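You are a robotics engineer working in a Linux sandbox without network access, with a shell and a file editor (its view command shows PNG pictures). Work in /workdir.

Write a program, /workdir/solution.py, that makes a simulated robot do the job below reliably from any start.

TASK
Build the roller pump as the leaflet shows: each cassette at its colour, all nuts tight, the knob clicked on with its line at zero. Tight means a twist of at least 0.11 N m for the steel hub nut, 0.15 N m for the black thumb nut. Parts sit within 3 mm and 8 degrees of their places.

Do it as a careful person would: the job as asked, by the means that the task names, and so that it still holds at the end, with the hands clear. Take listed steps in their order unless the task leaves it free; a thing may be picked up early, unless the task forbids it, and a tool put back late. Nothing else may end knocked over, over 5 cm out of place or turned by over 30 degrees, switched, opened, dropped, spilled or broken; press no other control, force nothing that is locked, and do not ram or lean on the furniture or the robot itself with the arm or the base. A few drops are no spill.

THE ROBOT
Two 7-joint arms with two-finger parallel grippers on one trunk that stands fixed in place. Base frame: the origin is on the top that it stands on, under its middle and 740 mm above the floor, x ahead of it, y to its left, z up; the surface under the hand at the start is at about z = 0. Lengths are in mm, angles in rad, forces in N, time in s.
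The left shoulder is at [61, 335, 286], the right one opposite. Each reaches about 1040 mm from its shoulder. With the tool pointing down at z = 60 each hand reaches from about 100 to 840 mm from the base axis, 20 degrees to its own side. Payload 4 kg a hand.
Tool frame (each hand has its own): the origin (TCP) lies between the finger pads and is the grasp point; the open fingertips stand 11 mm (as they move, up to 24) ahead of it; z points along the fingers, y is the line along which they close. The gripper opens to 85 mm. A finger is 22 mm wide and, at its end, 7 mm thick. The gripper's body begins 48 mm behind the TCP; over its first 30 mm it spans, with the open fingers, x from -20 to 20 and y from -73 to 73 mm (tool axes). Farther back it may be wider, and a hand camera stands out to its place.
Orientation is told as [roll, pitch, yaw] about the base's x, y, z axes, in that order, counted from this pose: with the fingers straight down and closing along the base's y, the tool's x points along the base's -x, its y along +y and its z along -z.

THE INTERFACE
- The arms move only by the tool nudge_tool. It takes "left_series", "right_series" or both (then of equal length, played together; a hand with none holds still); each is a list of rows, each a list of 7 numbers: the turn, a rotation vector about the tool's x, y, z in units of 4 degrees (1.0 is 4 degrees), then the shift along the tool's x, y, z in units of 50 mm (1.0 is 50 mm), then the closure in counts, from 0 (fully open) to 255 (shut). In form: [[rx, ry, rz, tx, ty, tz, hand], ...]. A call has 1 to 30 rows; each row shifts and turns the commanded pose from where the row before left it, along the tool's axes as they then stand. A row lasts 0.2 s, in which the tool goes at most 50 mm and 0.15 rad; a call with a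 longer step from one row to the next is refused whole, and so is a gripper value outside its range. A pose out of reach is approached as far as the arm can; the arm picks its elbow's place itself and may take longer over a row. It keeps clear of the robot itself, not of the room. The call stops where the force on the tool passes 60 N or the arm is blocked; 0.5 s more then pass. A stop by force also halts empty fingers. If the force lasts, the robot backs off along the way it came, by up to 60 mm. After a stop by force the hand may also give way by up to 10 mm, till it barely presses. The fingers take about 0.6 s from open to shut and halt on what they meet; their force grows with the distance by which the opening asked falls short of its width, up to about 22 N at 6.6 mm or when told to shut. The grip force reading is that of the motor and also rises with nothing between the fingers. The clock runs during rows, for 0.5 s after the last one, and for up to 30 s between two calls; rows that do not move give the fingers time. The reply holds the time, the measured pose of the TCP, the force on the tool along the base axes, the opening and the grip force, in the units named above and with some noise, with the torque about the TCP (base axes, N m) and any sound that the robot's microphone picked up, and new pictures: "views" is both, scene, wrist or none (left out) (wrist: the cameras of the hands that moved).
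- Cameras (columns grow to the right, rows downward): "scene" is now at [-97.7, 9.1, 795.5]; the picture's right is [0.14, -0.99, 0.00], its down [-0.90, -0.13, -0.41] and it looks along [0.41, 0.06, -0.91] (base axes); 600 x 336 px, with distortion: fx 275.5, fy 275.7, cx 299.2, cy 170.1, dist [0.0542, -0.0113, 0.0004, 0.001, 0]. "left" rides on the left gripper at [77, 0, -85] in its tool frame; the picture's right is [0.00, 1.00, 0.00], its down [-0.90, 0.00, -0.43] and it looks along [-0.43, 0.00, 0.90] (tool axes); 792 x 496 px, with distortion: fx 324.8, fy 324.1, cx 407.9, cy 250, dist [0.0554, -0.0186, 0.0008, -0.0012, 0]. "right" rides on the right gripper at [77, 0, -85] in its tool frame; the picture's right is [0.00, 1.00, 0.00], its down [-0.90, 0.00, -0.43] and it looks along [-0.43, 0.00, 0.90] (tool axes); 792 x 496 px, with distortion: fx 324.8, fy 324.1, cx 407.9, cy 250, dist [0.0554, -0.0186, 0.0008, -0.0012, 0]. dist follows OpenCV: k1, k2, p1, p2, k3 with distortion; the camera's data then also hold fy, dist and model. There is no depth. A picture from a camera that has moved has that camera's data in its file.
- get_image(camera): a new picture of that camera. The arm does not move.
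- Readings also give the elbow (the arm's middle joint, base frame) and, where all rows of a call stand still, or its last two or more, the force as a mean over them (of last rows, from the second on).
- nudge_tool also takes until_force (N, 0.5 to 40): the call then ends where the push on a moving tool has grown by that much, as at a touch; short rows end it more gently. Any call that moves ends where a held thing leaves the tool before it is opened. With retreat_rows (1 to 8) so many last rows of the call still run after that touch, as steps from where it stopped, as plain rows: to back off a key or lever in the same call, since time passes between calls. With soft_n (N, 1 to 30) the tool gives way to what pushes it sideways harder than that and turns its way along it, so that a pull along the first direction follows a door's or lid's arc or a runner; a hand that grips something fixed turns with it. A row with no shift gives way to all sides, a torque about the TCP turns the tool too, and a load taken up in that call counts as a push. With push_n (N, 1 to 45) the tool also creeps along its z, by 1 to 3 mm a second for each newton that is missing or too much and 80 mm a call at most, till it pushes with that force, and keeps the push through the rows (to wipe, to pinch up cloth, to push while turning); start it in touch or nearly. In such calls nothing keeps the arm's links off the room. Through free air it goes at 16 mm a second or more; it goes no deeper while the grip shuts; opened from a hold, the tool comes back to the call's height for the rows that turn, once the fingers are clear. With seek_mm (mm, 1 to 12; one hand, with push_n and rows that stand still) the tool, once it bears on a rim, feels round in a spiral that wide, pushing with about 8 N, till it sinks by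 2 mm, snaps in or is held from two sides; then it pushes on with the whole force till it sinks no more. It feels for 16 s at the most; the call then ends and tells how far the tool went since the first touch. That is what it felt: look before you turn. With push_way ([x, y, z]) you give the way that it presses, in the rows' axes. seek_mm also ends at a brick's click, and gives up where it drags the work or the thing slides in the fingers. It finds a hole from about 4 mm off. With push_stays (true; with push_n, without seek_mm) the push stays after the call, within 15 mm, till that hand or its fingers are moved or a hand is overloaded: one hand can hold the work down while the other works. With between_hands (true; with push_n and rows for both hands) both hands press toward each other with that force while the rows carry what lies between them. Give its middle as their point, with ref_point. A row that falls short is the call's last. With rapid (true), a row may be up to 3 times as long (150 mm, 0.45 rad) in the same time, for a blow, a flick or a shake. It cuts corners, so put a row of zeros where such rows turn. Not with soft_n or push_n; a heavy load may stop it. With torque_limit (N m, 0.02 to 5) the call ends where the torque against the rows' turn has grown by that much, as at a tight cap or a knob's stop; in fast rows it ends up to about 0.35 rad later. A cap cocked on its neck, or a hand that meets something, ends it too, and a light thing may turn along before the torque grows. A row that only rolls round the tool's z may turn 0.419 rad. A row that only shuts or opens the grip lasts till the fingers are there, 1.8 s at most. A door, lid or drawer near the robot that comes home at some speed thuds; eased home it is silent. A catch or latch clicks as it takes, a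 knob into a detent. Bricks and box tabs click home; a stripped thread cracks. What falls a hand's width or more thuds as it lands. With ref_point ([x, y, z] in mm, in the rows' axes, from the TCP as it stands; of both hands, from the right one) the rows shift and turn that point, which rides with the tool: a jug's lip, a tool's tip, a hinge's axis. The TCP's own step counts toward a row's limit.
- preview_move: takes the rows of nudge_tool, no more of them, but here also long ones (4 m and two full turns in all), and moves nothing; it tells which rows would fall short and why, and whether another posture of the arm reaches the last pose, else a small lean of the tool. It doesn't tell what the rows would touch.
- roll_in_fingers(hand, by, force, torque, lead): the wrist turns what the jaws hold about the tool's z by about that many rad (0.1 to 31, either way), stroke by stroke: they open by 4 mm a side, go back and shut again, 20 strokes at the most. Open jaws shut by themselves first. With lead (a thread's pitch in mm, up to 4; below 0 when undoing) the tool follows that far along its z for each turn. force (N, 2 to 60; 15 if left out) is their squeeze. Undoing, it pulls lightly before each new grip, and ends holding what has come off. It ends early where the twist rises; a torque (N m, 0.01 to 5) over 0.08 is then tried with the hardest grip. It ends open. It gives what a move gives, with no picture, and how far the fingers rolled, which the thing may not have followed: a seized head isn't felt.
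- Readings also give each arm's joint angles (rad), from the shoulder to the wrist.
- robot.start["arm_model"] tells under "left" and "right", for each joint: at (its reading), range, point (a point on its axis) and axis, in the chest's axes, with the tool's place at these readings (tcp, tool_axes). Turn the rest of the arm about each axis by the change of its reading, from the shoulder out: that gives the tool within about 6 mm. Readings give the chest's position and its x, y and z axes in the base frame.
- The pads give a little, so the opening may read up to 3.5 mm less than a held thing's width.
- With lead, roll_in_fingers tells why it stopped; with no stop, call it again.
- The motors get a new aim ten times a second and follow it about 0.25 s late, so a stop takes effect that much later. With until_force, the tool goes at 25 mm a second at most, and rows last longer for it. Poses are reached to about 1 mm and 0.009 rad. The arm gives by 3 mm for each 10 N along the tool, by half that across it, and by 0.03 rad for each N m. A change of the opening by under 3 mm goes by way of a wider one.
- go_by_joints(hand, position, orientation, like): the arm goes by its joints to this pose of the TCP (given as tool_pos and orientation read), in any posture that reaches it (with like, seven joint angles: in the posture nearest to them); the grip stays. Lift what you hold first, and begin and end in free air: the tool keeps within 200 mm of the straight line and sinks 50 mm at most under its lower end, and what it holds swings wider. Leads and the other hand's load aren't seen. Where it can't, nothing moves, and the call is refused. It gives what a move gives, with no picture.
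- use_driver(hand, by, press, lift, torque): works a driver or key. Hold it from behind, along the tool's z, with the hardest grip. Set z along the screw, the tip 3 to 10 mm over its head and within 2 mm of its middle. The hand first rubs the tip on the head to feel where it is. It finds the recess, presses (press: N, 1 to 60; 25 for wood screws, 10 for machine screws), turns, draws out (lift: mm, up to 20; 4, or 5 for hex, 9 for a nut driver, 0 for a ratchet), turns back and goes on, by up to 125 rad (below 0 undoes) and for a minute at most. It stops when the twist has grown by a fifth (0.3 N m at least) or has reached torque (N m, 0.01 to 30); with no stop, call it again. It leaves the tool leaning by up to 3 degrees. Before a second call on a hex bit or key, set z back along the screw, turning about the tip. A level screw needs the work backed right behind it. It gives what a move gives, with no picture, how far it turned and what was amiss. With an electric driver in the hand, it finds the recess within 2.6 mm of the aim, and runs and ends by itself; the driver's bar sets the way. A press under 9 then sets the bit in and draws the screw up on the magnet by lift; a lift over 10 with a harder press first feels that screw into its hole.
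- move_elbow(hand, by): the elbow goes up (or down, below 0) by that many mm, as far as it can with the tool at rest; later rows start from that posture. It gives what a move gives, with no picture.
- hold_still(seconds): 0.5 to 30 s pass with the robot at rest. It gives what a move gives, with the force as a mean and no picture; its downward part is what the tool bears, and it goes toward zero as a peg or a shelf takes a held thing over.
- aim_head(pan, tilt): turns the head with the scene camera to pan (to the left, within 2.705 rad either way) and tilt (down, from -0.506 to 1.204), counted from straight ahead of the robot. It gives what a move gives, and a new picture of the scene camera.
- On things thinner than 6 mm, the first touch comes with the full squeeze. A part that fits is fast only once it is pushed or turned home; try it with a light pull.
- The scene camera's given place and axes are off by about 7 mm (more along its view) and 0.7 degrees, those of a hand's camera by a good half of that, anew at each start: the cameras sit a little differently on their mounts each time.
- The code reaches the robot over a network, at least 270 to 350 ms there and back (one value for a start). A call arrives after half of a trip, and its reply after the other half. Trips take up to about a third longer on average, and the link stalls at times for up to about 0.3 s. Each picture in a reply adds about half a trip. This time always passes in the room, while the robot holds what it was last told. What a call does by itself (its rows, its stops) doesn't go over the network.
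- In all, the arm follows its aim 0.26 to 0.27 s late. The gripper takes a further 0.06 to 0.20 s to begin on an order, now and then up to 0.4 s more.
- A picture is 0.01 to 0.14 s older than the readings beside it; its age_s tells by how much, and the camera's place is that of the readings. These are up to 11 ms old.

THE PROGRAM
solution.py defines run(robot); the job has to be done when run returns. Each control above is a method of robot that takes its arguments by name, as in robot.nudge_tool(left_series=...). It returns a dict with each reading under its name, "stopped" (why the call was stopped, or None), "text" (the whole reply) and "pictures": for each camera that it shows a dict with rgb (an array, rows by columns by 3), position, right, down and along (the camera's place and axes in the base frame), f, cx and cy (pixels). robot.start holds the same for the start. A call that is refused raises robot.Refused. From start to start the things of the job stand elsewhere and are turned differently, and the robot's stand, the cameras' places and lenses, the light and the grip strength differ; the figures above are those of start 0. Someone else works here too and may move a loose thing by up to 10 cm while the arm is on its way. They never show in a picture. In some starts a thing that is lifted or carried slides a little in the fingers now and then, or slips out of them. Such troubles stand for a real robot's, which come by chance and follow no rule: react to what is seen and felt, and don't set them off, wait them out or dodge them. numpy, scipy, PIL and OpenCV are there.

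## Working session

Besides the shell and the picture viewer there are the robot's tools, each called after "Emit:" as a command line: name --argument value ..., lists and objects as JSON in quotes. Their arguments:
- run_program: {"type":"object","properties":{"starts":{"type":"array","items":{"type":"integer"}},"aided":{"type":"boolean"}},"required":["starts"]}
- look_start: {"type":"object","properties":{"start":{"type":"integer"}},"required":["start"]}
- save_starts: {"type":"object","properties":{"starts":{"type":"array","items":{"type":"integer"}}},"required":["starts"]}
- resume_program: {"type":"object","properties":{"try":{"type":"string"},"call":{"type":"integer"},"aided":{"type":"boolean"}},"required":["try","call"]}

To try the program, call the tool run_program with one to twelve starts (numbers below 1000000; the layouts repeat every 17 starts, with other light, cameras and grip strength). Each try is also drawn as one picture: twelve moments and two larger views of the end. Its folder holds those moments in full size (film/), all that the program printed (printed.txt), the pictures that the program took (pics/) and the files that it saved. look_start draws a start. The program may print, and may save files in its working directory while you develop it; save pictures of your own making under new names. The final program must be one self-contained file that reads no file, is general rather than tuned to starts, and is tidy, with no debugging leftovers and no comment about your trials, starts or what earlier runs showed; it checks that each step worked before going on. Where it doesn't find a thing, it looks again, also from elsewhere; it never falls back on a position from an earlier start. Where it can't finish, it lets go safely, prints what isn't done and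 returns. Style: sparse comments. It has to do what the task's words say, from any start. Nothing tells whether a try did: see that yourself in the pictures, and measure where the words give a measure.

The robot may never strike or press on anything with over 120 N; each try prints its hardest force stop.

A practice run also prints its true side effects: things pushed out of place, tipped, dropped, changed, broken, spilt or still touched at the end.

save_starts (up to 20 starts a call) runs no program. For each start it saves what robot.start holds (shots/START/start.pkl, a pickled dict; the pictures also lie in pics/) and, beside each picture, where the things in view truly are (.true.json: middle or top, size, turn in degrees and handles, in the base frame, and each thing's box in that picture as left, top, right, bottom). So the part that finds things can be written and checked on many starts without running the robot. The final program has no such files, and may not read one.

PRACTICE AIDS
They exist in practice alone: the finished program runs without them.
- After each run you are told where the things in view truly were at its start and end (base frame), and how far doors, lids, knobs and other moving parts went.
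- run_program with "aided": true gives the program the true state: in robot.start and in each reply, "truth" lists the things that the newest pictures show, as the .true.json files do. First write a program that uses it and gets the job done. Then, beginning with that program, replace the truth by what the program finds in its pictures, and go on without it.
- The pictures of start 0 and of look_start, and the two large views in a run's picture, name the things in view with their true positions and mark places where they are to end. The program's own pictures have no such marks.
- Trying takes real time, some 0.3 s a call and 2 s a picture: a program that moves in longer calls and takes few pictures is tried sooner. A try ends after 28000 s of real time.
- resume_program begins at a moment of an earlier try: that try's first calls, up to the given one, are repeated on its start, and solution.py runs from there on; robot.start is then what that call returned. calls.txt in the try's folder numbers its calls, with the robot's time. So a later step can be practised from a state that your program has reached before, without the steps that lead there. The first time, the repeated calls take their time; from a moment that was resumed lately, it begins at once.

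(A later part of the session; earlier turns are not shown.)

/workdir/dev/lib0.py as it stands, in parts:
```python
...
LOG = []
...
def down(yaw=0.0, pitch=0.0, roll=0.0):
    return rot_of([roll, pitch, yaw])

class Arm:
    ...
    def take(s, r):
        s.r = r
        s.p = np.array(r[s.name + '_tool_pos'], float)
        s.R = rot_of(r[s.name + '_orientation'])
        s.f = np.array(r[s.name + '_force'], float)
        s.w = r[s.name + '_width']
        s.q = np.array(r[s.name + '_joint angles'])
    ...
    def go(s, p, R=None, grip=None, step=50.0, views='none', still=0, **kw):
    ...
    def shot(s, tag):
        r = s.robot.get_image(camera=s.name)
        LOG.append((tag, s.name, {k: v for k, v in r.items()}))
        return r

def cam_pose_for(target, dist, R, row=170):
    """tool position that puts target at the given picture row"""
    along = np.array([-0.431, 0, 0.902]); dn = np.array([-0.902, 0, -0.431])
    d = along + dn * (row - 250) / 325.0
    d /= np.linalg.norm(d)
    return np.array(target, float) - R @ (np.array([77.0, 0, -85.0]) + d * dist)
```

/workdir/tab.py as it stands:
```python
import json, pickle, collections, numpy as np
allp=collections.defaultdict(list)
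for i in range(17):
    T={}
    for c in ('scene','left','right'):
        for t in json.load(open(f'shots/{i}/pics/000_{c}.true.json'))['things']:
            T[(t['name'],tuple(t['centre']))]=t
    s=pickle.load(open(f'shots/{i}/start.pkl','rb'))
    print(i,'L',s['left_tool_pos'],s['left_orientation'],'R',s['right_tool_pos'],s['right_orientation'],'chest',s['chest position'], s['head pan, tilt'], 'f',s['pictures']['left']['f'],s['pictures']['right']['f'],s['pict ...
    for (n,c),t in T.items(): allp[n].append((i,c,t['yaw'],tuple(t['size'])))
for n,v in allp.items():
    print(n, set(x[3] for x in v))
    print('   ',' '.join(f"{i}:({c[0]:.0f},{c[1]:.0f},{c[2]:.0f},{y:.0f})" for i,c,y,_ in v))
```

View /tmp/l0.png

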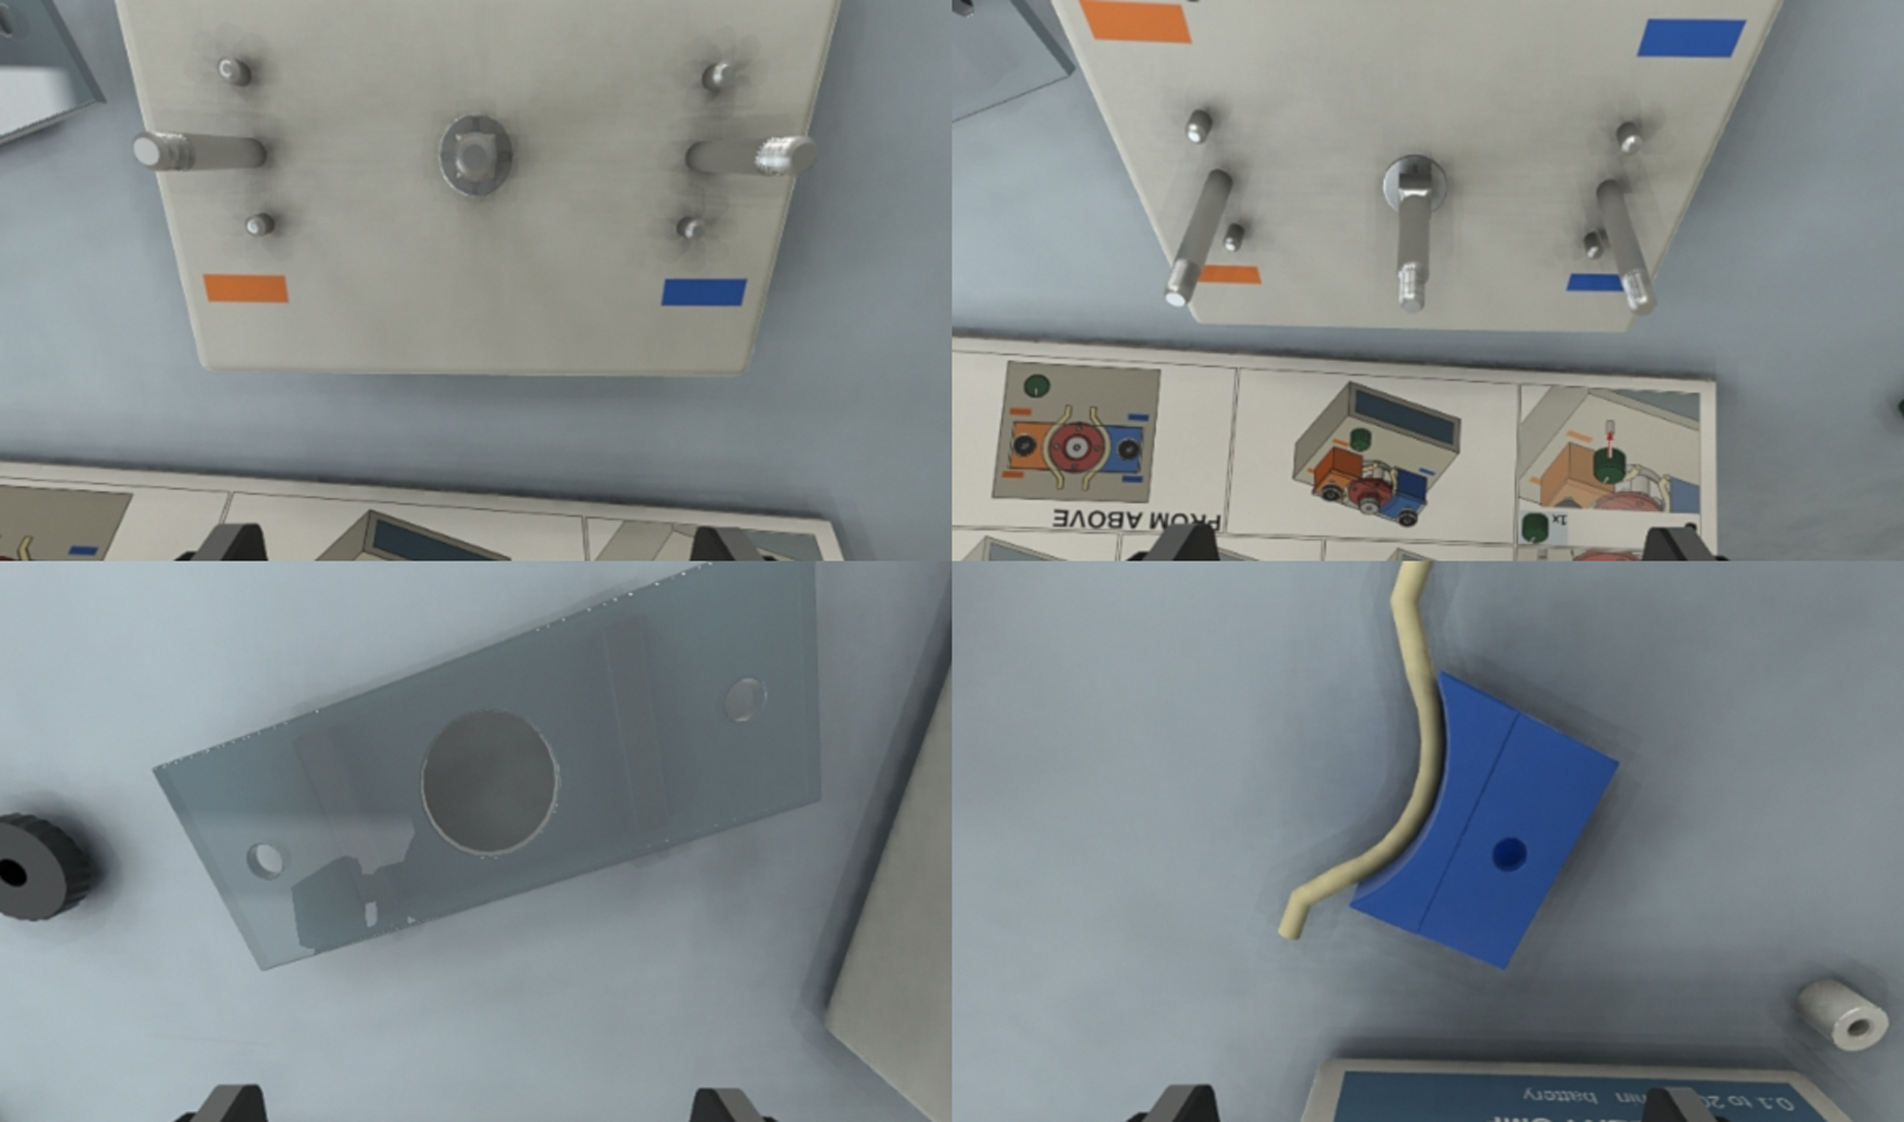

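View /tmp/l1.png

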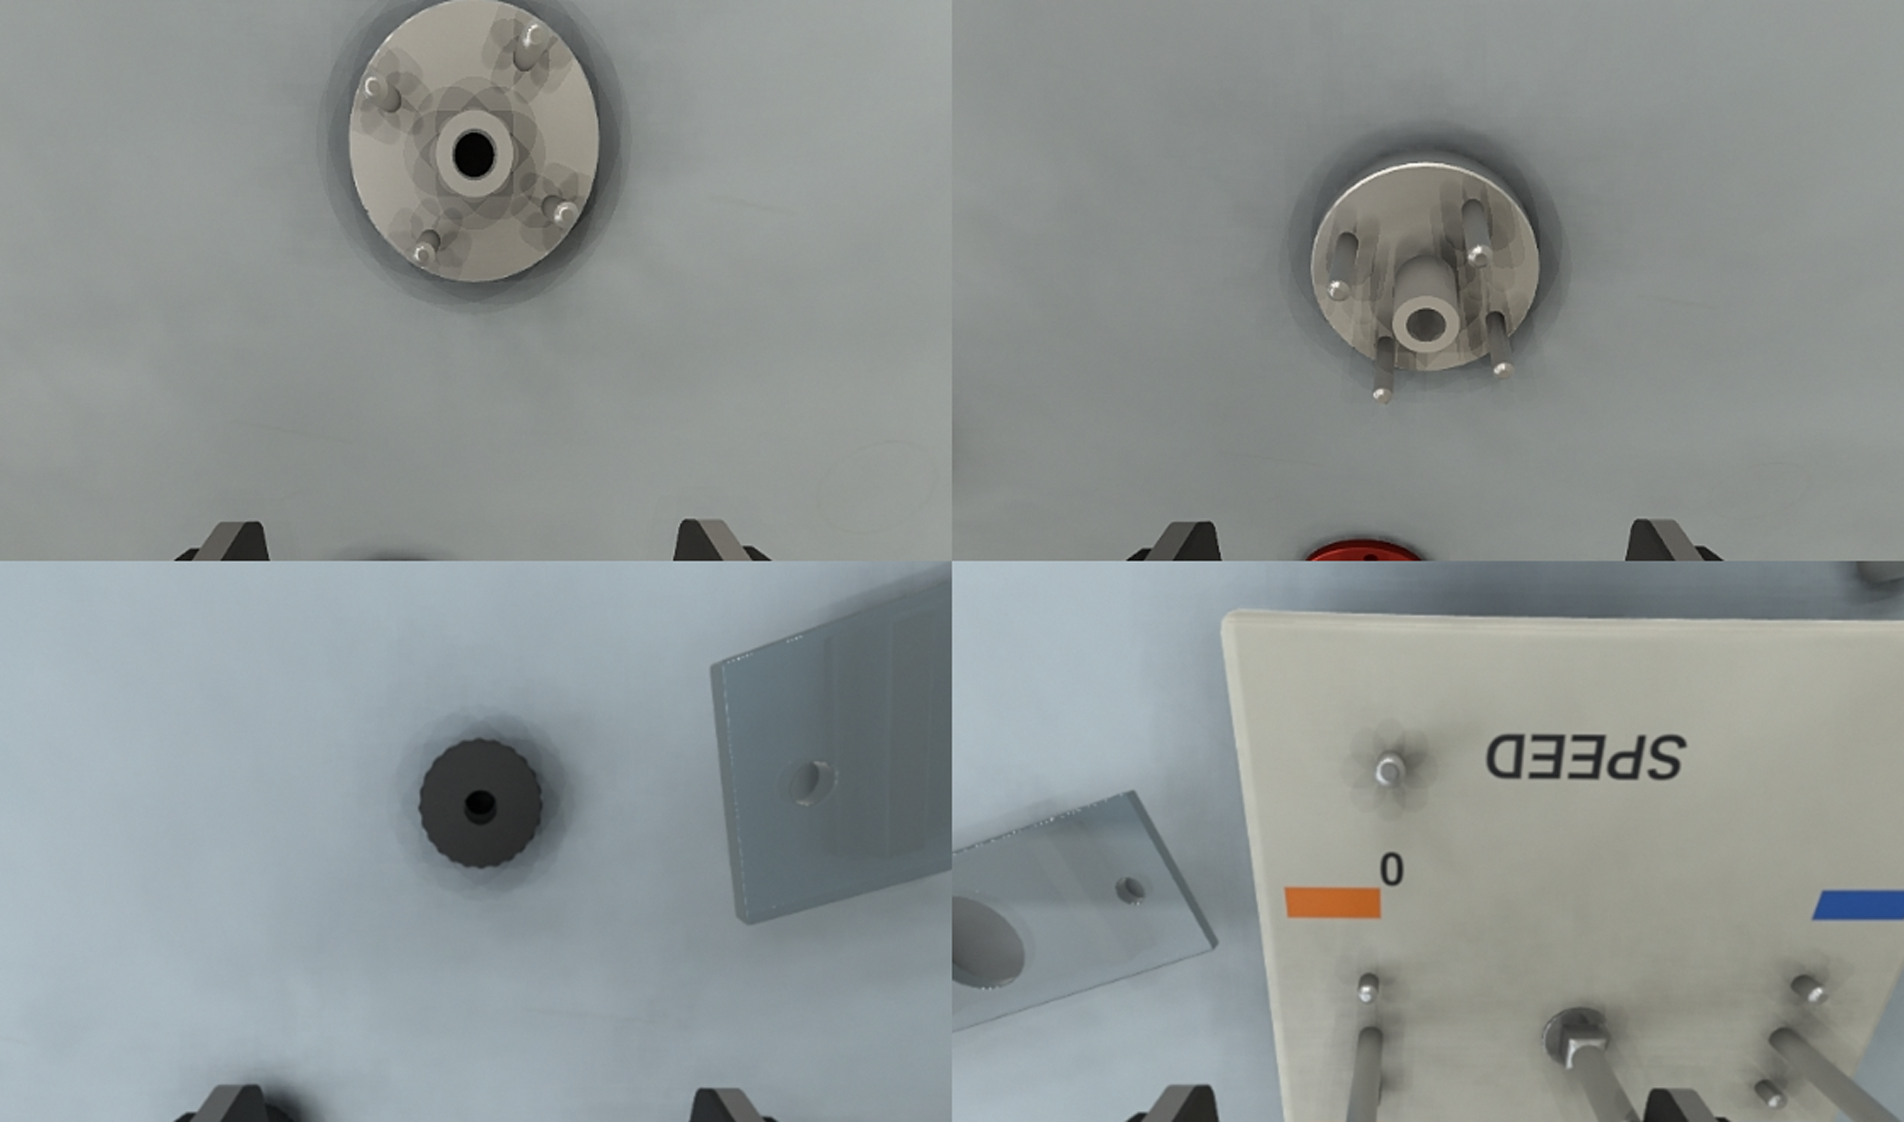

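```bash
cd /workdir/runs/003_start0/pics; python3 -c "
import cv2, numpy as np
def ld(n): return cv2.imread(n+'.png')
ns=['050_left','053_left','055_left','057_left']
im=[ld(n)[0:330,130:690] for n in ns]
cv2.imwrite(f'/tmp/l0.png',cv2.resize(np.vstack([np.hstack(im[:2]),np.hstack(im[2:])]),None,fx=1.4,fy=1.4,interpolation=cv2.INTER_CUBIC))
"; cat 027_right.json; python3 - <<'E'
import pickle,numpy as np
L=pickle.load(open('../log.pkl','rb'))
for t,h,r in L: 
    p=r['pictures'][h]; print(t,h,p['position'],p['right'],p['along'],p['age_s'])
print(L[0][2]['taken'], L[0][2]['text'])
E
```

```text
{"position": [336.4, 1.7, 217.5], "right": [-0.0019, 1.0, 0.0005], "down": [0.9038, 0.0015, 0.4281], "along": [0.4281, 0.0012, -0.9038], "f": 324.8, "cx": 407.9, "cy": 250.0, "fy": 324.1, "dist": [0.0554, -0.0186, 0.0008, -0.0012, 0], "model": "radial", "age_s": 0.041}leaf right [434.6  59.1 323.4] [ 4.e-04  1.e+00 -1.e-03] [ 9.306e-01 -8.000e-04 -3.658e-01] 0.03
leaf right [435.4 -58.6 324.6] [ 2.e-04  1.e+00 -7.e-04] [ 9.306e-01 -5.000e-04 -3.660e-01] 0.022
leaf right [ 437.6 -177.3  323.3] [-0.e+00  1.e+00 -7.e-04] [ 9.306e-01 -3.000e-04 -3.660e-01] 0.014
leaf right [389.9  61.1 234.6] [ 1.e-04  1.e+00 -1.e-03] [ 9.306e-01 -6.000e-04 -3.662e-01] 0.035
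leaf right [389.6 -60.1 232.4] [ 5.e-04  1.e+00 -8.e-04] [ 9.307e-01 -7.000e-04 -3.659e-01] 0.024
leaf right [ 390.3 -179.5  233. ] [ 5.e-04  1.e+00 -1.e-03] [ 9.306e-01 -8.000e-04 -3.659e-01] 0.026
leaf right [ 400.7 -179.8  183.2] [0.0037 1.     0.0025] [ 0.7813 -0.0013 -0.6242] 0.015
leaf right [401.5 -59.5 183.8] [0.0038 1.     0.0023] [ 0.7813 -0.0015 -0.6241] 0.038
leaf right [402.2  60.7 184.2] [0.0038 1.     0.0021] [ 0.7811 -0.0016 -0.6244] 0.04
drive right [312.   -0.5 256.1] [-0.0032  1.      0.0064] [ 0.4332  0.0072 -0.9013] 0.039
drive right [336.4   1.7 217.5] [-1.9e-03  1.0e+00  5.0e-04] [ 0.4281  0.0012 -0.9038] 0.041
knobshaft right [254.  -48.6 189.2] [0.0037 0.9993 0.0358] [ 0.4449  0.0304 -0.895 ] 0.033
drive right [241.2  -2.5 209.1] [-0.0031  1.      0.0036] [ 0.8106  0.0046 -0.5856] 0.036
guard right [ 307.7 -186.6  152.9] [-0.0037  1.      0.0048] [ 0.4282  0.006  -0.9037] 0.013
nut right [ 326.9 -297.6  135.5] [-0.0034  1.      0.0048] [ 0.4281  0.0057 -0.9036] 0.015
blue right [137.2 -48.4 166.3] [-0.0023  1.      0.0038] [ 0.4312  0.0044 -0.9022] 0.023
rotor left [332.3 426.3 151.1] [-4.0e-04  1.0e+00  2.7e-03] [ 0.431   0.0026 -0.9023] 0.016
rotor left [260.8 426.4 134.2] [0.0012 1.     0.0065] [ 0.695   0.0038 -0.719 ] 0.04
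plate left [513.9 397.3 108.7] [-0.0031  1.      0.0106] [ 0.2693  0.0111 -0.963 ] 0.043
knob left [520.3 290.3 108.5] [-0.0074  0.9997  0.0229] [ 0.274   0.0241 -0.9614] 0.045
hub left [402.5 249.9 123.2] [-0.0026  1.      0.006 ] [ 0.2715  0.0065 -0.9624] 0.014
roller left [345.1 202.5 134.4] [-0.0018  1.      0.0032] [ 0.2709  0.0036 -0.9626] 0.016
 taken
```

View /tmp/l0.png

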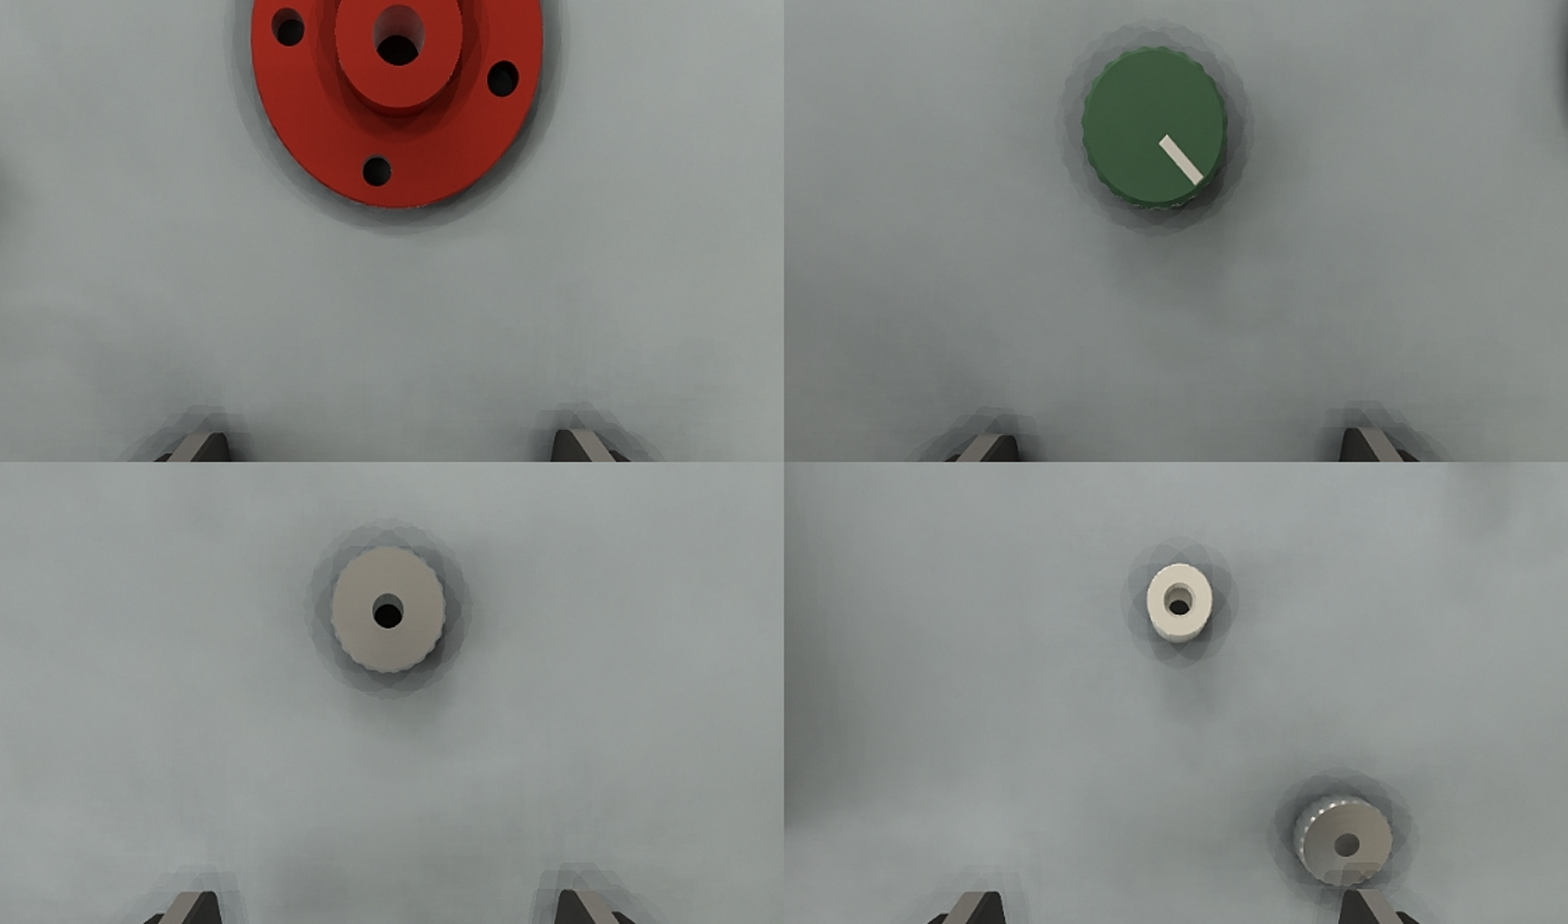

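```bash
cd /workdir/dev
cat > ex2.py <<'E'

def run(robot):
    L, Rr = Arm(robot, 'left'), Arm(robot, 'right')
    a = Rr
    def rep(tag):
        print(tag, 'err', (a.p - a.cp).round(2), Rot.from_matrix(a.R @ a.cR.T).as_rotvec().round(4), 'f', a.f, 't', a.r['t'])
    for i in range(3):
        a.go(a.cp); rep('zero')
    print(a.r['text']); print(list(a.r.keys()))
    for d in ([0, -120, 0], [0, 0, -100], [0, 120, 0], [-80, 0, 0]):
        a.go(a.cp + d); rep('move %s' % d)
        for i in range(3):
            a.go(a.cp); rep('   zero')
    for d in ([0, -120, 0], [0, 120, 0]):
        a.go(a.cp + d, still=6); rep('move still6 %s' % d)
        a.go(a.cp); rep('   zero')
    print(a.r['text'])
    for d in ([0, -60, 0], [0, 60, 0]):
        a.go(a.cp + d, step=10); rep('move slow %s' % d)
        a.go(a.cp); rep('   zero')
    for d in (0.2, 0.2, 0.2, 0.5, 0.5, 1, -0.2, -0.2, -0.2, -0.5, -0.5, -1):
        p = a.p.copy()
        a.go(a.cp + [d, 0, 0]); rep('small %s moved %s' % (d, (a.p - p).round(2)))
    r = robot.hold_still(seconds=1.0); a.take(r); rep('hold'); print(r['text'])
    for g in (50, 100, 150, 175, 200, 225, 255, 0):
        a.go(a.cp, grip=g); print('grip', g, a.w, a.r['right_grasp_force'], a.r['t']); a.shot('grip%d' % g)
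    for rows in ([[0, 0, 0, 1, 0, 0, 0]], [[0, 0, 30, 0, 0, 0, 0]], [[0, 0, -30, 0, 0, 0, 0]], [[0, 0, 0, 5, -7, 4, 0]]):
        r = robot.preview_move(right_series=rows); print({k: v for k, v in r.items() if k not in ('truth',)})
    # calibration views round the drive
    tgt = np.array([323, 0, 58.])
    for yaw, pitch, dist, row in ((0, 0, 200, 130), (0.8, 0, 200, 130), (1.57, 0, 200, 130), (2.4, 0, 200, 130), (3.14, 0, 200, 130), (3.14, 0, 260, 200), (1.57, -0.4, 220, 190), (0.8, -0.5, 220, 190), (0, -0.5, 220, 190), (0, 0.3, 200, 110), (-0.5, 0, 280, 150), (0, 0, 330, 220)):
        R = down(yaw, pitch)
        p = cam_pose_for(tgt, dist, R, row)
        if p[2] < 150: p[2] = 150
        pv = robot.preview_move(right_series=a.rows([(p, R, 0)])[0][:30])
        print('preview', pv['text'][:200])
        a.go(p, R, still=3); rep('cal %s' % yaw); print(a.q)
        a.cp, a.cR = a.p.copy(), a.R.copy()
        r = a.shot('cal'); LOG[-1][2]['read'] = {k: v for k, v in a.r.items() if k != 'truth'}
    pickle.dump(LOG, open('log.pkl', 'wb'))
E
sed -i 's/down(yaw, pitch)/down(-yaw, pitch)/' ex2.py; cat lib0.py ex2.py > ../solution.py; python3 - <<'E'
import pickle,numpy as np
for i in range(0,17,4):
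    s=pickle.load(open(f'/workdir/shots/{i}/start.pkl','rb'))
    for c,p in s['pictures'].items():
        print(i,c,p['f'],p['cx'],p['cy'],p['dist'], (np.array(p['position'])-s[c+'_tool_pos']).round(1) if c!='scene' else p['position'], p['right'], p['along'])
E
```

```text
0 scene 275.5 299.2 170.1 [ 0.0542 -0.0113  0.0004  0.001   0.    ] [-97.7   9.1 795.5] [ 0.1446 -0.9895  0.    ] [ 0.4054  0.0593 -0.9122]
0 right 324.8 407.9 250.0 [ 0.0554 -0.0186  0.0008 -0.0012  0.    ] [-77.2   0.2  84.2] [-5.0e-04  1.0e+00  2.6e-03] [ 0.431   0.0026 -0.9023]
0 left 324.8 407.9 250.0 [ 0.0554 -0.0186  0.0008 -0.0012  0.    ] [-77.5   1.5  85.5] [-4.0e-04  1.0e+00  2.8e-03] [ 0.4315  0.0027 -0.9021]
4 scene 221.5 299.2 170.1 [ 0.0542 -0.0113  0.0004  0.001   0.    ] [-102.2  -11.6  792.4] [-0.195  -0.9808  0.    ] [ 0.3554 -0.0707 -0.932 ]
4 right 324.8 407.9 250.0 [ 0.0554 -0.0186  0.0008 -0.0012  0.    ] [-76.8  -0.5  84.1] [-1.3e-03  1.0e+00 -5.0e-04] [ 4.306e-01  2.000e-04 -9.026e-01]
4 left 324.8 407.9 250.0 [ 0.0554 -0.0186  0.0008 -0.0012  0.    ] [-76.8  -1.3  85. ] [-1.7e-03  1.0e+00 -7.0e-04] [ 0.4306  0.     -0.9026]
8 scene 215.8 299.2 170.1 [ 0.0542 -0.0113  0.0004  0.001   0.    ] [-98.2  -4.3 794.6] [-0.0695 -0.9976  0.    ] [ 0.3954 -0.0275 -0.9181]
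8 right 324.8 407.9 250.0 [ 0.0554 -0.0186  0.0008 -0.0012  0.    ] [-76.8   0.5  83.9] [1.e-03 1.e+00 3.e-04] [ 4.304e-01 -2.000e-04 -9.026e-01]
8 left 324.8 407.9 250.0 [ 0.0554 -0.0186  0.0008 -0.0012  0.    ] [-75.6   1.2  85.3] [ 1.e-03  1.e+00 -3.e-04] [ 4.304e-01 -6.000e-04 -9.026e-01]
12 scene 245.6 299.2 170.1 [ 0.0542 -0.0113  0.0004  0.001   0.    ] [-105.3  -29.9  795. ] [-0.4797 -0.8774  0.    ] [ 0.3529 -0.1929 -0.9156]
12 right 324.8 407.9 250.0 [ 0.0554 -0.0186  0.0008 -0.0012  0.    ] [-76.8   0.7  83.9] [-5.e-04  1.e+00  2.e-04] [ 4.319e-01  3.000e-04 -9.019e-01]
12 left 324.8 407.9 250.0 [ 0.0554 -0.0186  0.0008 -0.0012  0.    ] [-75.6   1.2  85.5] [-9.e-04  1.e+00  4.e-04] [ 4.318e-01  8.000e-04 -9.020e-01]
16 scene 197.6 299.2 170.1 [ 0.0542 -0.0113  0.0004  0.001   0.    ] [-98.1 -16.9 796.4] [-0.2627 -0.9649  0.    ] [ 0.4077 -0.111  -0.9064]
16 right 324.8 407.9 250.0 [ 0.0554 -0.0186  0.0008 -0.0012  0.    ] [-74.5  -0.6  78.8] [4.e-04 1.e+00 3.e-04] [ 4.313e-01  1.000e-04 -9.022e-01]
16 left 324.8 407.9 250.0 [ 0.0554 -0.0186  0.0008 -0.0012  0.    ] [-77.4  -1.5  85.5] [0.e+00 1.e+00 1.e-04] [ 4.305e-01  1.000e-04 -9.026e-01]
```

Emit:
run_program --starts '[0]' --aided true

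```text
start 0: the program ran to its end; ended at 108 s after 96 calls; force stops 0; side effects: none; picture: runs/004_start0/film.png
truly, at the start (base frame, mm): pump rotor middle [334.0, 426.0, 16.0], turned -30.0 degrees; pump roller middle [223.0, 76.0, 9.0], turned -108.0 degrees; pump roller middle [132.0, 201.0, 9.0], turned -133.0 degrees; pump roller middle [329.0, 203.0, 9.0], turned 66.0 degrees; pump roller middle [285.0, 273.0, 9.0], turned -23.0 degrees; rotor plate middle [485.0, 399.0, 7.0], turned 79.0 degrees; blue hose cassette middle [162.0, -47.0, 18.0], turned 67.0 degrees; orange hose cassette middle [81.0, -200.0, 18.0], turned 23.0 degrees; pump guard middle [325.0, -185.0, 16.0], turned -72.0 degrees; steel hub nut middle [390.0, 249.0, 7.0], turned 104.0 degrees; black thumb nut middle [347.0, -297.0, 7.0], turned -173.0 degrees; black thumb nut middle [439.0, -360.0, 7.0], turned -42.0 degrees; speed knob middle [507.0, 288.0, 9.0], turned -46.0 degrees; pump drive middle [323.0, 0.0, 54.0], turned -90.0 degrees; leaflet middle [566.0, -59.0, 133.0], turned -94.0 degrees; guard rest middle [325.0, -185.0, 7.0], turned -72.0 degrees
truly, at the end (base frame, mm): pump rotor middle [334.0, 426.0, 16.0], turned -30.0 degrees; pump roller middle [223.0, 76.0, 9.0], turned -108.0 degrees; pump roller middle [132.0, 201.0, 9.0], turned -133.0 degrees; pump roller middle [329.0, 203.0, 9.0], turned 66.0 degrees; pump roller middle [285.0, 273.0, 9.0], turned -23.0 degrees; rotor plate middle [485.0, 399.0, 7.0], turned 79.0 degrees; blue hose cassette middle [162.0, -47.0, 18.0], turned 67.0 degrees; orange hose cassette middle [81.0, -200.0, 18.0], turned 23.0 degrees; pump guard middle [325.0, -185.0, 16.0], turned -72.0 degrees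; steel hub nut middle [390.0, 249.0, 7.0], turned 104.0 degrees; black thumb nut middle [347.0, -297.0, 7.0], turned -173.0 degrees; black thumb nut middle [439.0, -360.0, 7.0], turned -42.0 degrees; speed knob middle [507.0, 288.0, 9.0], turned -46.0 degrees; pump drive middle [323.0, 0.0, 54.0], turned -90.0 degrees; guard rest middle [325.0, -185.0, 7.0], turned -72.0 degrees; leaflet middle [566.0, -59.0, 133.0], turned -94.0 degrees
e)', 'right hand would fall short': 'row 1 (row 1: joint 6, 7 at its end (1 is at the shoulder); short by 2.0 mm and 0.07 rad; another posture of the arm reaches the last pose)', 'pictures': {}}
{'stopped': None, 'text': 'right hand would fall short: row 1 (row 1: joint 4 at its end (1 is at the shoulder); short by 188.0 mm and 0.0 rad; no clear posture reaches the last pose from here)', 'right hand would fall short': 'row 1 (row 1: joint 4 at its end (1 is at the shoulder); short by 188.0 mm and 0.0 rad; no clear posture reaches the last pose from here)', 'pictures': {}}
preview every row is in reach
cal 0 err [-0.32 -0.9   0.35] [0. 0. 0.] f [0.7 0.2 0.5] t 69.9
[ 0.82   0.492  0.038  1.669 -0.023  0.983  2.367]
preview every row is in reach
cal 0.8 err [0.96 1.25 0.05] [0.0022 0.0021 0.001 ] f [-0.2  1.2  0.3] t 73.4
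[ 0.93   0.415  0.243  1.81  -0.126  0.93   1.709]
preview every row is in reach
cal 1.57 err [ 0.35  0.22 -0.45] [ 0.002 -0.002  0.001] f [-0.5  0.5 -0.5] t 76.8
[ 1.131  0.344  0.433  1.951 -0.183  0.883  0.969]
preview every row is in reach
cal 2.4 err [-1.38 -0.21  0.55] [-0.0036 -0.0005 -0.001 ] f [-0.1 -0.5  0.1] t 80.3
[ 1.408  0.333  0.621  1.995 -0.244  0.888  0.084]
preview every row is in reach
cal 3.14 err [ 0.62 -0.51 -0.55] [-0.002   0.     -0.0032] f [ 0.7 -0.1  0.5] t 83.7
[ 1.595  0.424  0.794  1.927 -0.368  0.944 -0.627]
preview every row is in reach
cal 3.14 err [-1.02  0.   -0.51] [-0.002   0.     -0.0032] f [0.4 0.  0.4] t 86.4
[ 1.494  0.428  0.84   1.74  -0.346  1.133 -0.55 ]
preview every row is in reach
cal 1.57 err [ 0.83  0.28 -0.16] [0.002 0.    0.006] f [-0.4  0.3  0.3] t 90.8
[ 1.302  0.71   0.422  1.36  -0.035  1.442  0.66 ]
preview every row is in reach
cal 0.8 err [ 0.08  0.02 -0.4 ] [ 0.0001  0.0013 -0.0005] f [ 0.4  0.7 -0.1] t 94.3
[1.501 0.593 0.314 1.628 0.295 1.185 0.981]
preview every row is in reach
cal 0 err [ 0.75 -0.1   0.2 ] [ 0.0018 -0.003   0.003 ] f [0.4 0.9 0.3] t 97.8
[1.513 0.309 0.197 2.112 0.681 0.717 1.295]
preview every row is in reach
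cal 0 err [-1.65 -0.4   0.9 ] [ 0.0029  0.002  -0.0029] f [ 0.3  0.  -0.2] t 101.5
[ 0.487  0.759 -0.257  1.323 -0.019  1.307  2.452]
preview every row is in reach
cal -0.5 err [ 1.18 -0.22 -1.47] [-0.0024  0.0044  0.001 ] f [0.2 0.  0. ] t 104.5
[ 0.628  0.429 -0.346  1.532  0.15   1.211  2.642]
preview every row is in reach
cal 0 err [-0.3   0.    0.33] [-0.    -0.007 -0.   ] f [-0.6  0.3  0.3] t 107.6
[ 0.745  0.258 -0.293  1.651  0.084  1.239  2.086]
```

```bash
cd /workdir/runs/; ls; d=$(ls -d 0*_start0 | tail -1); cut -c1-700 $d/printed.txt | head -c 14000
```

```text
002_start3
003_start0
004_start0
zero err [0. 0. 0.] [0. 0. 0.] f [ 0.1  0.8 -0.4] t 1.0
zero err [0. 0. 0.] [0. 0. 0.] f [0.4 0.5 0.5] t 2.0
zero err [0. 0. 0.] [0. 0. 0.] f [ 0.  -1.  -0.7] t 3.0
t: 3.0
left_tool_pos: [431.3, 455.1, 359.2]
left_orientation: [0.0, 0.0, 0.0]
left_force: [0.0, -0.4, 0.1]
left_mean force: [0.06, 0.15, -0.01]
left_wrist_torque: [0.03, 0.01, -0.02]
left_width: 85.1
left_grasp_force: 0.0
left_joint angles: [0.279, 0.216, 0.778, 1.499, -0.152, 1.489, -2.642]
left_elbow: [152.4, 307.9, 695.8]
right_tool_pos: [374.9, 30.8, 368.7]
right_orientation: [0.0, 0.0, 0.0]
right_force: [0.0, -1.0, -0.7]
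right_mean force: [-0.3, -0.24, -0.15]
right_wrist_torque: [0.0, 0.01, 0.03]
right_width: 85.3
right_grasp_force: 0.0
right_joint angles: [0.894, 0.4, 0.073, 1.154, -0.028, 1.588, 2.314]
right_elbow: [164.9, -204.5, 673.5]
right joints allow a turn about the tool's z of: [6.109, -0.873]
chest position: [0.1, -0.1, 285.9]
chest axes: [[1.0, 0.0, 0.0], [0.0, 1.0, 0.0], [0.0, 0.0, 1.0]]
head pan, tilt: [0.145, 1.148]
['stopped', 'text', 't', 'left_tool_pos', 'left_orientation', 'left_force', 'left_mean force', 'left_wrist_torque', 'left_width', 'left_grasp_force', 'left_joint angles', 'left_elbow', 'right_tool_pos', 'right_orientation', 'right_force', 'right_mean force', 'right_wrist_torque', 'right_width', 'right_grasp_force', 'right_joint angles', 'right_elbow', "right joints allow a turn about the tool's z of", 'chest position', 'chest axes', 'head pan, tilt', 'truth', 'pictures']
move [0, -120, 0] err [ 2.4  1.5 -1. ] [0.002 0.    0.   ] f [-0.1  0.5  0.1] t 4.7
   zero err [ 2.2  2.1 -1.1] [0. 0. 0.] f [-0.5 -0.1 -0.4] t 5.7
   zero err [ 2.2  2.1 -1. ] [0. 0. 0.] f [ 0.5 -0.3  0.3] t 6.7
   zero err [ 2.2  2.1 -1.1] [0. 0. 0.] f [ 0.5  0.2 -0.3] t 7.8
move [0, 0, -100] err [ 0.   0.  -0.1] [0. 0. 0.] f [ 0.4 -0.1  0.5] t 9.2
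   zero err [ 0.3  0.  -0. ] [0. 0. 0.] f [ 0.2  0.3 -0.9] t 10.3
   zero err [ 0.3  0.  -0.1] [0. 0. 0.] f [ 0.3  0.  -0.6] t 11.3
   zero err [ 0.3  0.  -0.1] [0. 0. 0.] f [-0.4 -0.7 -0.6] t 12.4
move [0, 120, 0] err [-1.1  0.4 -1. ] [0. 0. 0.] f [ 0.5 -0.2 -0.1] t 14.6
   zero err [-1.1  0.4 -1. ] [0. 0. 0.] f [-0.2 -1.1 -0.1] t 15.7
   zero err [-1.1  0.4 -1. ] [0. 0. 0.] f [ 0.3 -0.7 -0.4] t 16.7
   zero err [-1.1  0.4 -1. ] [0. 0. 0.] f [-0.2  0.3  0.8] t 17.8
move [-80, 0, 0] err [-2.2 -1.2 -0.3] [0. 0. 0.] f [ 0.6  0.1 -0.8] t 19.8
   zero err [-2.2 -1.2 -0.4] [0. 0. 0.] f [ 0.5 -1.1  0.5] t 20.8
   zero err [-2.2 -1.2 -0.3] [0. 0. 0.] f [ 0.7  1.1 -1. ] t 21.9
   zero err [-2.2 -1.2 -0.3] [0. 0. 0.] f [ 0.5  0.2 -0.6] t 22.9
move still6 [0, -120, 0] err [-0.7  0.4 -0.6] [0. 0. 0.] f [0.6 0.5 0.5] t 25.6
   zero err [-0.7  0.4 -0.6] [0. 0. 0.] f [-0.2 -0.5  0.1] t 26.6
move still6 [0, 120, 0] err [ 0.6 -0.9  1. ] [0. 0. 0.] f [ 0.2 -0.3  0.7] t 29.2
   zero err [ 0.7 -0.9  1. ] [0. 0. 0.] f [ 0.  -0.7 -0.4] t 30.3
t: 30.3
left_tool_pos: [431.3, 455.2, 359.2]
left_orientation: [0.0, 0.0, 0.0]
left_force: [0.1, -0.6, -0.1]
left_mean force: [0.13, -0.17, 0.0]
left_wrist_torque: [-0.01, 0.04, -0.04]
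left_width: 85.1
left_grasp_force: 0.1
left_joint angles: [0.279, 0.216, 0.778, 1.499, -0.152, 1.489, -2.642]
left_elbow: [152.4, 307.9, 695.8]
right_tool_pos: [295.6, 29.9, 269.7]
right_orientation: [0.0, 0.0, 0.0]
right_force: [0.0, -0.7, -0.4]
right_mean force: [-0.36, -0.04, -0.14]
right_wrist_torque: [0.02, -0.02, 0.02]
right_width: 85.3
right_grasp_force: 0.0
right_joint angles: [1.007, 0.323, 0.026, 1.59, -0.009, 1.229, 2.162]
right_elbow: [136.4, -219.1, 684.0]
right joints allow a turn about the tool's z of: [6.283, -1.047]
chest position: [0.1, -0.1, 285.9]
chest axes: [[1.0, 0.0, 0.0], [0.0, 1.0, 0.0], [0.0, 0.0, 1.0]]
head pan, tilt: [0.145, 1.148]
move slow [0, -60, 0] err [ 1.7 -0.5 -0.6] [0.002 0.    0.   ] f [ 0.1  0.4 -0.6] t 32.5
   zero err [ 1.7 -0.1 -0.6] [0. 0. 0.] f [0.4 0.2 0.7] t 33.6
move slow [0, 60, 0] err [ 0.9 -0.2 -0.2] [0. 0. 0.] f [-0.2  1.   0.2] t 35.8
   zero err [ 0.9  0.  -0.5] [0. 0. 0.] f [-0.5  0.2 -0.5] t 36.9
small 0.2 moved [0. 0. 0.] err [ 0.7  0.  -0.5] [0. 0. 0.] f [ 0.6  0.1 -1.6] t 37.9
small 0.2 moved [0. 0. 0.] err [ 0.5  0.  -0.5] [0. 0. 0.] f [0.  0.  0.4] t 39.0
small 0.2 moved [0. 0. 0.] err [ 0.3  0.  -0.5] [0. 0. 0.] f [0.  0.3 0. ] t 40.0
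small 0.5 moved [1.  0.1 0.1] err [ 0.8  0.1 -0.4] [0. 0. 0.] f [ 0.  -0.8 -0.7] t 41.0
small 0.5 moved [-0.1  0.   0. ] err [ 0.2  0.1 -0.4] [0. 0. 0.] f [-0.4 -0.2 -0.5] t 42.3
small 1 moved [1.3 0.2 0.2] err [ 0.5  0.3 -0.2] [0.    0.    0.002] f [ 0.  -0.4 -1.2] t 43.3
small -0.2 moved [ 0.1 -0.1  0.1] err [ 0.8  0.2 -0.1] [0. 0. 0.] f [-0.3 -0.5 -1. ] t 44.4
small -0.2 moved [ 0.   0.  -0.1] err [ 1.   0.2 -0.2] [0. 0. 0.] f [-1.  -0.2  0.2] t 45.4
small -0.2 moved [0.  0.  0.1] err [ 1.2  0.2 -0.1] [0. 0. 0.] f [ 0.3  0.  -1. ] t 46.4
small -0.5 moved [-1.3  0.9  0.8] err [0.4 1.1 0.7] [0. 0. 0.] f [-0.5 -0.2  0.1] t 47.5
small -0.5 moved [ 0.1 -0.2 -1.1] err [ 1.   0.9 -0.4] [0. 0. 0.] f [-0.4  0.8  0. ] t 48.5
small -1 moved [-1.7 -0.2  1.1] err [0.3 0.7 0.7] [0. 0. 0.] f [-0.1 -0.5 -0.6] t 49.6
hold err [0.4 0.7 0.6] [0. 0. 0.] f [ 0.2  0.  -0.7] t 51.4
t: 51.4
left_tool_pos: [431.3, 455.1, 359.2]
left_orientation: [0.0, 0.0, 0.0]
left_force: [0.3, -0.3, -0.4]
left_mean force: [-0.3, -0.07, -0.12]
left_wrist_torque: [0.0, 0.0, 0.02]
left_width: 85.1
left_grasp_force: 0.0
left_joint angles: [0.279, 0.216, 0.778, 1.499, -0.152, 1.489, -2.642]
left_elbow: [152.4, 307.9, 695.8]
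right_tool_pos: [295.3, 31.5, 269.3]
right_orientation: [0.0, 0.0, 0.0]
right_force: [0.2, 0.0, -0.7]
right_mean force: [-0.16, -0.02, -0.31]
right_wrist_torque: [-0.02, 0.01, -0.02]
right_width: 85.3
right_grasp_force: 0.1
right_joint angles: [1.014, 0.326, 0.033, 1.587, -0.01, 1.229, 2.162]
right_elbow: [137.4, -218.3, 685.1]
chest position: [0.1, -0.1, 285.9]
chest axes: [[1.0, 0.0, 0.0], [0.0, 1.0, 0.0], [0.0, 0.0, 1.0]]
head pan, tilt: [0.145, 1.148]
grip 50 68.0 0.1 52.8
grip 100 52.0 0.1 54.6
grip 150 35.4 0.1 56.4
grip 175 27.1 0.1 58.1
grip 200 17.9 0.1 60.0
grip 225 10.3 0.1 61.8
grip 255 0.0 17.0 63.5
grip 0 85.2 0.0 65.8
{'stopped': None, 'text': 'every row is in reach', 'every row is in reach': '', 'pictures': {}}
{'stopped': None, 'text': 'every row is in reach', 'every row is in reach': '', 'pictures': {}}
{'stopped': None, 'text': 'right hand would fall short: row 1 (row 1: joint 6, 7 at its end (1 is at the shoulder); short by 2.0 mm and 0.07 rad; another posture of the arm reaches the last pose)', 'right hand would fall short': 'row 1 (row 1: joint 6, 7 at its end (1 is at the shoulder); short by 2.0 mm and 0.07 rad; another posture of the arm reaches the last pose)', 'pictures': {}}
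{'stopped': None, 'text': 'right hand would fall short: row 1 (row 1: joint 4 at its end (1 is at the shoulder); short by 188.0 mm and 0.0 rad; no clear posture reaches the last pose from here)', 'right hand would fall short': 'row 1 (row 1: joint 4 at its end (1 is at the shoulder); short by 188.0 mm and 0.0 rad; no clear posture reaches the last pose from here)', 'pictures': {}}
preview every row is in reach
cal 0 err [-0.32 -0.9   0.35] [0. 0. 0.] f [0.7 0.2 0.5] t 69.9
[ 0.82   0.492  0.038  1.669 -0.023  0.983  2.367]
preview every row is in reach
cal 0.8 err [0.96 1.25 0.05] [0.0022 0.0021 0.001 ] f [-0.2  1.2  0.3] t 73.4
[ 0.93   0.415  0.243  1.81  -0.126  0.93   1.709]
preview every row is in reach
cal 1.57 err [ 0.35  0.22 -0.45] [ 0.002 -0.002  0.001] f [-0.5  0.5 -0.5] t 76.8
[ 1.131  0.344  0.433  1.951 -0.183  0.883  0.969]
preview every row is in reach
cal 2.4 err [-1.38 -0.21  0.55] [-0.0036 -0.0005 -0.001 ] f [-0.1 -0.5  0.1] t 80.3
[ 1.408  0.333  0.621  1.995 -0.244  0.888  0.084]
preview every row is in reach
cal 3.14 err [ 0.62 -0.51 -0.55] [-0.002   0.     -0.0032] f [ 0.7 -0.1  0.5] t 83.7
[ 1.595  0.424  0.794  1.927 -0.368  0.944 -0.627]
preview every row is in reach
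cal 3.14 err [-1.02  0.   -0.51] [-0.002   0.     -0.0032] f [0.4 0.  0.4] t 86.4
[ 1.494  0.428  0.84   1.74  -0.346  1.133 -0.55 ]
preview every row is in reach
cal 1.57 err [ 0.83  0.28 -0.16] [0.002 0.    0.006] f [-0.4  0.3  0.3] t 90.8
[ 1.302  0.71   0.422  1.36  -0.035  1.442  0.66 ]
preview every row is in reach
cal 0.8 err [ 0.08  0.02 -0.4 ] [ 0.0001  0.0013 -0.0005] f [ 0.4  0.7 -0.1] t 94.3
[1.501 0.593 0.314 1.628 0.295 1.185 0.981]
preview every row is in reach
cal 0 err [ 0.75 -0.1   0.2 ] [ 0.0018 -0.003   0.003 ] f [0.4 0.9 0.3] t 97.8
[1.513 0.309 0.197 2.112 0.681 0.717 1.295]
preview every row is in reach
cal 0 err [-1.65 -0.4   0.9 ] [ 0.0029  0.002  -0.0029] f [ 0.3  0.  -0.2] t 101.5
[ 0.487  0.759 -0.257  1.323 -0.019  1.307  2.452]
preview every row is in reach
cal -0.5 err [ 1.18 -0.22 -1.47] [-0.0024  0.0044  0.001 ] f [0.2 0.  0. ] t 104.5
[ 0.628  0.429 -0.346  1.532  0.15   1.211  2.642]
preview every row is in reach
cal 0 err [-0.3   0.    0.33] [-0.    -0.007 -0.   ] f [-0.6  0.3  0.3] t 107.6
[ 0.745  0.258 -0.293  1.651  0.084  1.239  2.086]
```

```bash
cd /workdir/runs/004_start0; python3 - <<'E'
import pickle,numpy as np,cv2
from scipy.spatial.transform import Rotation as Rot
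R0=np.diag([-1.,1,-1])
L=pickle.load(open('log.pkl','rb'))
ims=[]
for t,h,r in L:
    if t!='cal': continue
    p=r['pictures'][h]; rd=r['read']
    R=Rot.from_euler('xyz',rd[h+'_orientation']).as_matrix()@R0
    C=np.array([p['right'],p['down'],p['along']]).T
    print((R.T@(p['position']-np.array(rd[h+'_tool_pos']))).round(2), Rot.from_matrix(R.T@C).as_rotvec().round(4), rd[h+'_orientation'])
    ims.append(cv2.resize(p['rgb'][:,:,::-1],None,fx=.6,fy=.6,interpolation=cv2.INTER_AREA))
cv2.imwrite('/tmp/a.png',np.vstack([np.hstack(ims[i*4:i*4+4]) for i in range(3)]))
E
```

```text
[ 77.1   0.6 -84.1] [-0.3517 -0.347   1.5424] [0.0, 0.0, 0.0]
[ 7.733e+01 -6.000e-02 -8.417e+01] [-0.3493 -0.3465  1.5427] [0.0, 0.003, -0.799]
[ 77.27  -0.29 -83.95] [-0.3479 -0.3464  1.5428] [0.002, 0.002, -1.569]
[ 76.75  -0.29 -84.05] [-0.3464 -0.3476  1.5427] [0.003, -0.002, -2.401]
[ 76.3   -0.25 -84.3 ] [-0.346  -0.35    1.5412] [0.002, 0.0, 3.14]
[ 76.4   -0.55 -84.1 ] [-0.3462 -0.3496  1.5414] [0.002, 0.0, 3.14]
[ 77.02  -0.2  -84.13] [-0.3466 -0.3468  1.5428] [0.0, -0.398, -1.564]
[ 77.94  -0.26 -84.27] [-0.3495 -0.3462  1.5428] [-0.001, -0.499, -0.8]
[ 77.32   0.29 -84.54] [-0.3488 -0.3483  1.5447] [0.002, -0.503, 0.002]
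[ 77.29   0.35 -84.01] [-0.3521 -0.3481  1.541 ] [0.003, 0.302, -0.002]
[ 76.92   0.84 -83.92] [-0.3512 -0.3488  1.5432] [0.0, 0.005, 0.501]
[ 77.51   0.3  -83.94] [-0.3518 -0.3471  1.5418] [0.0, -0.007, 0.0]
```

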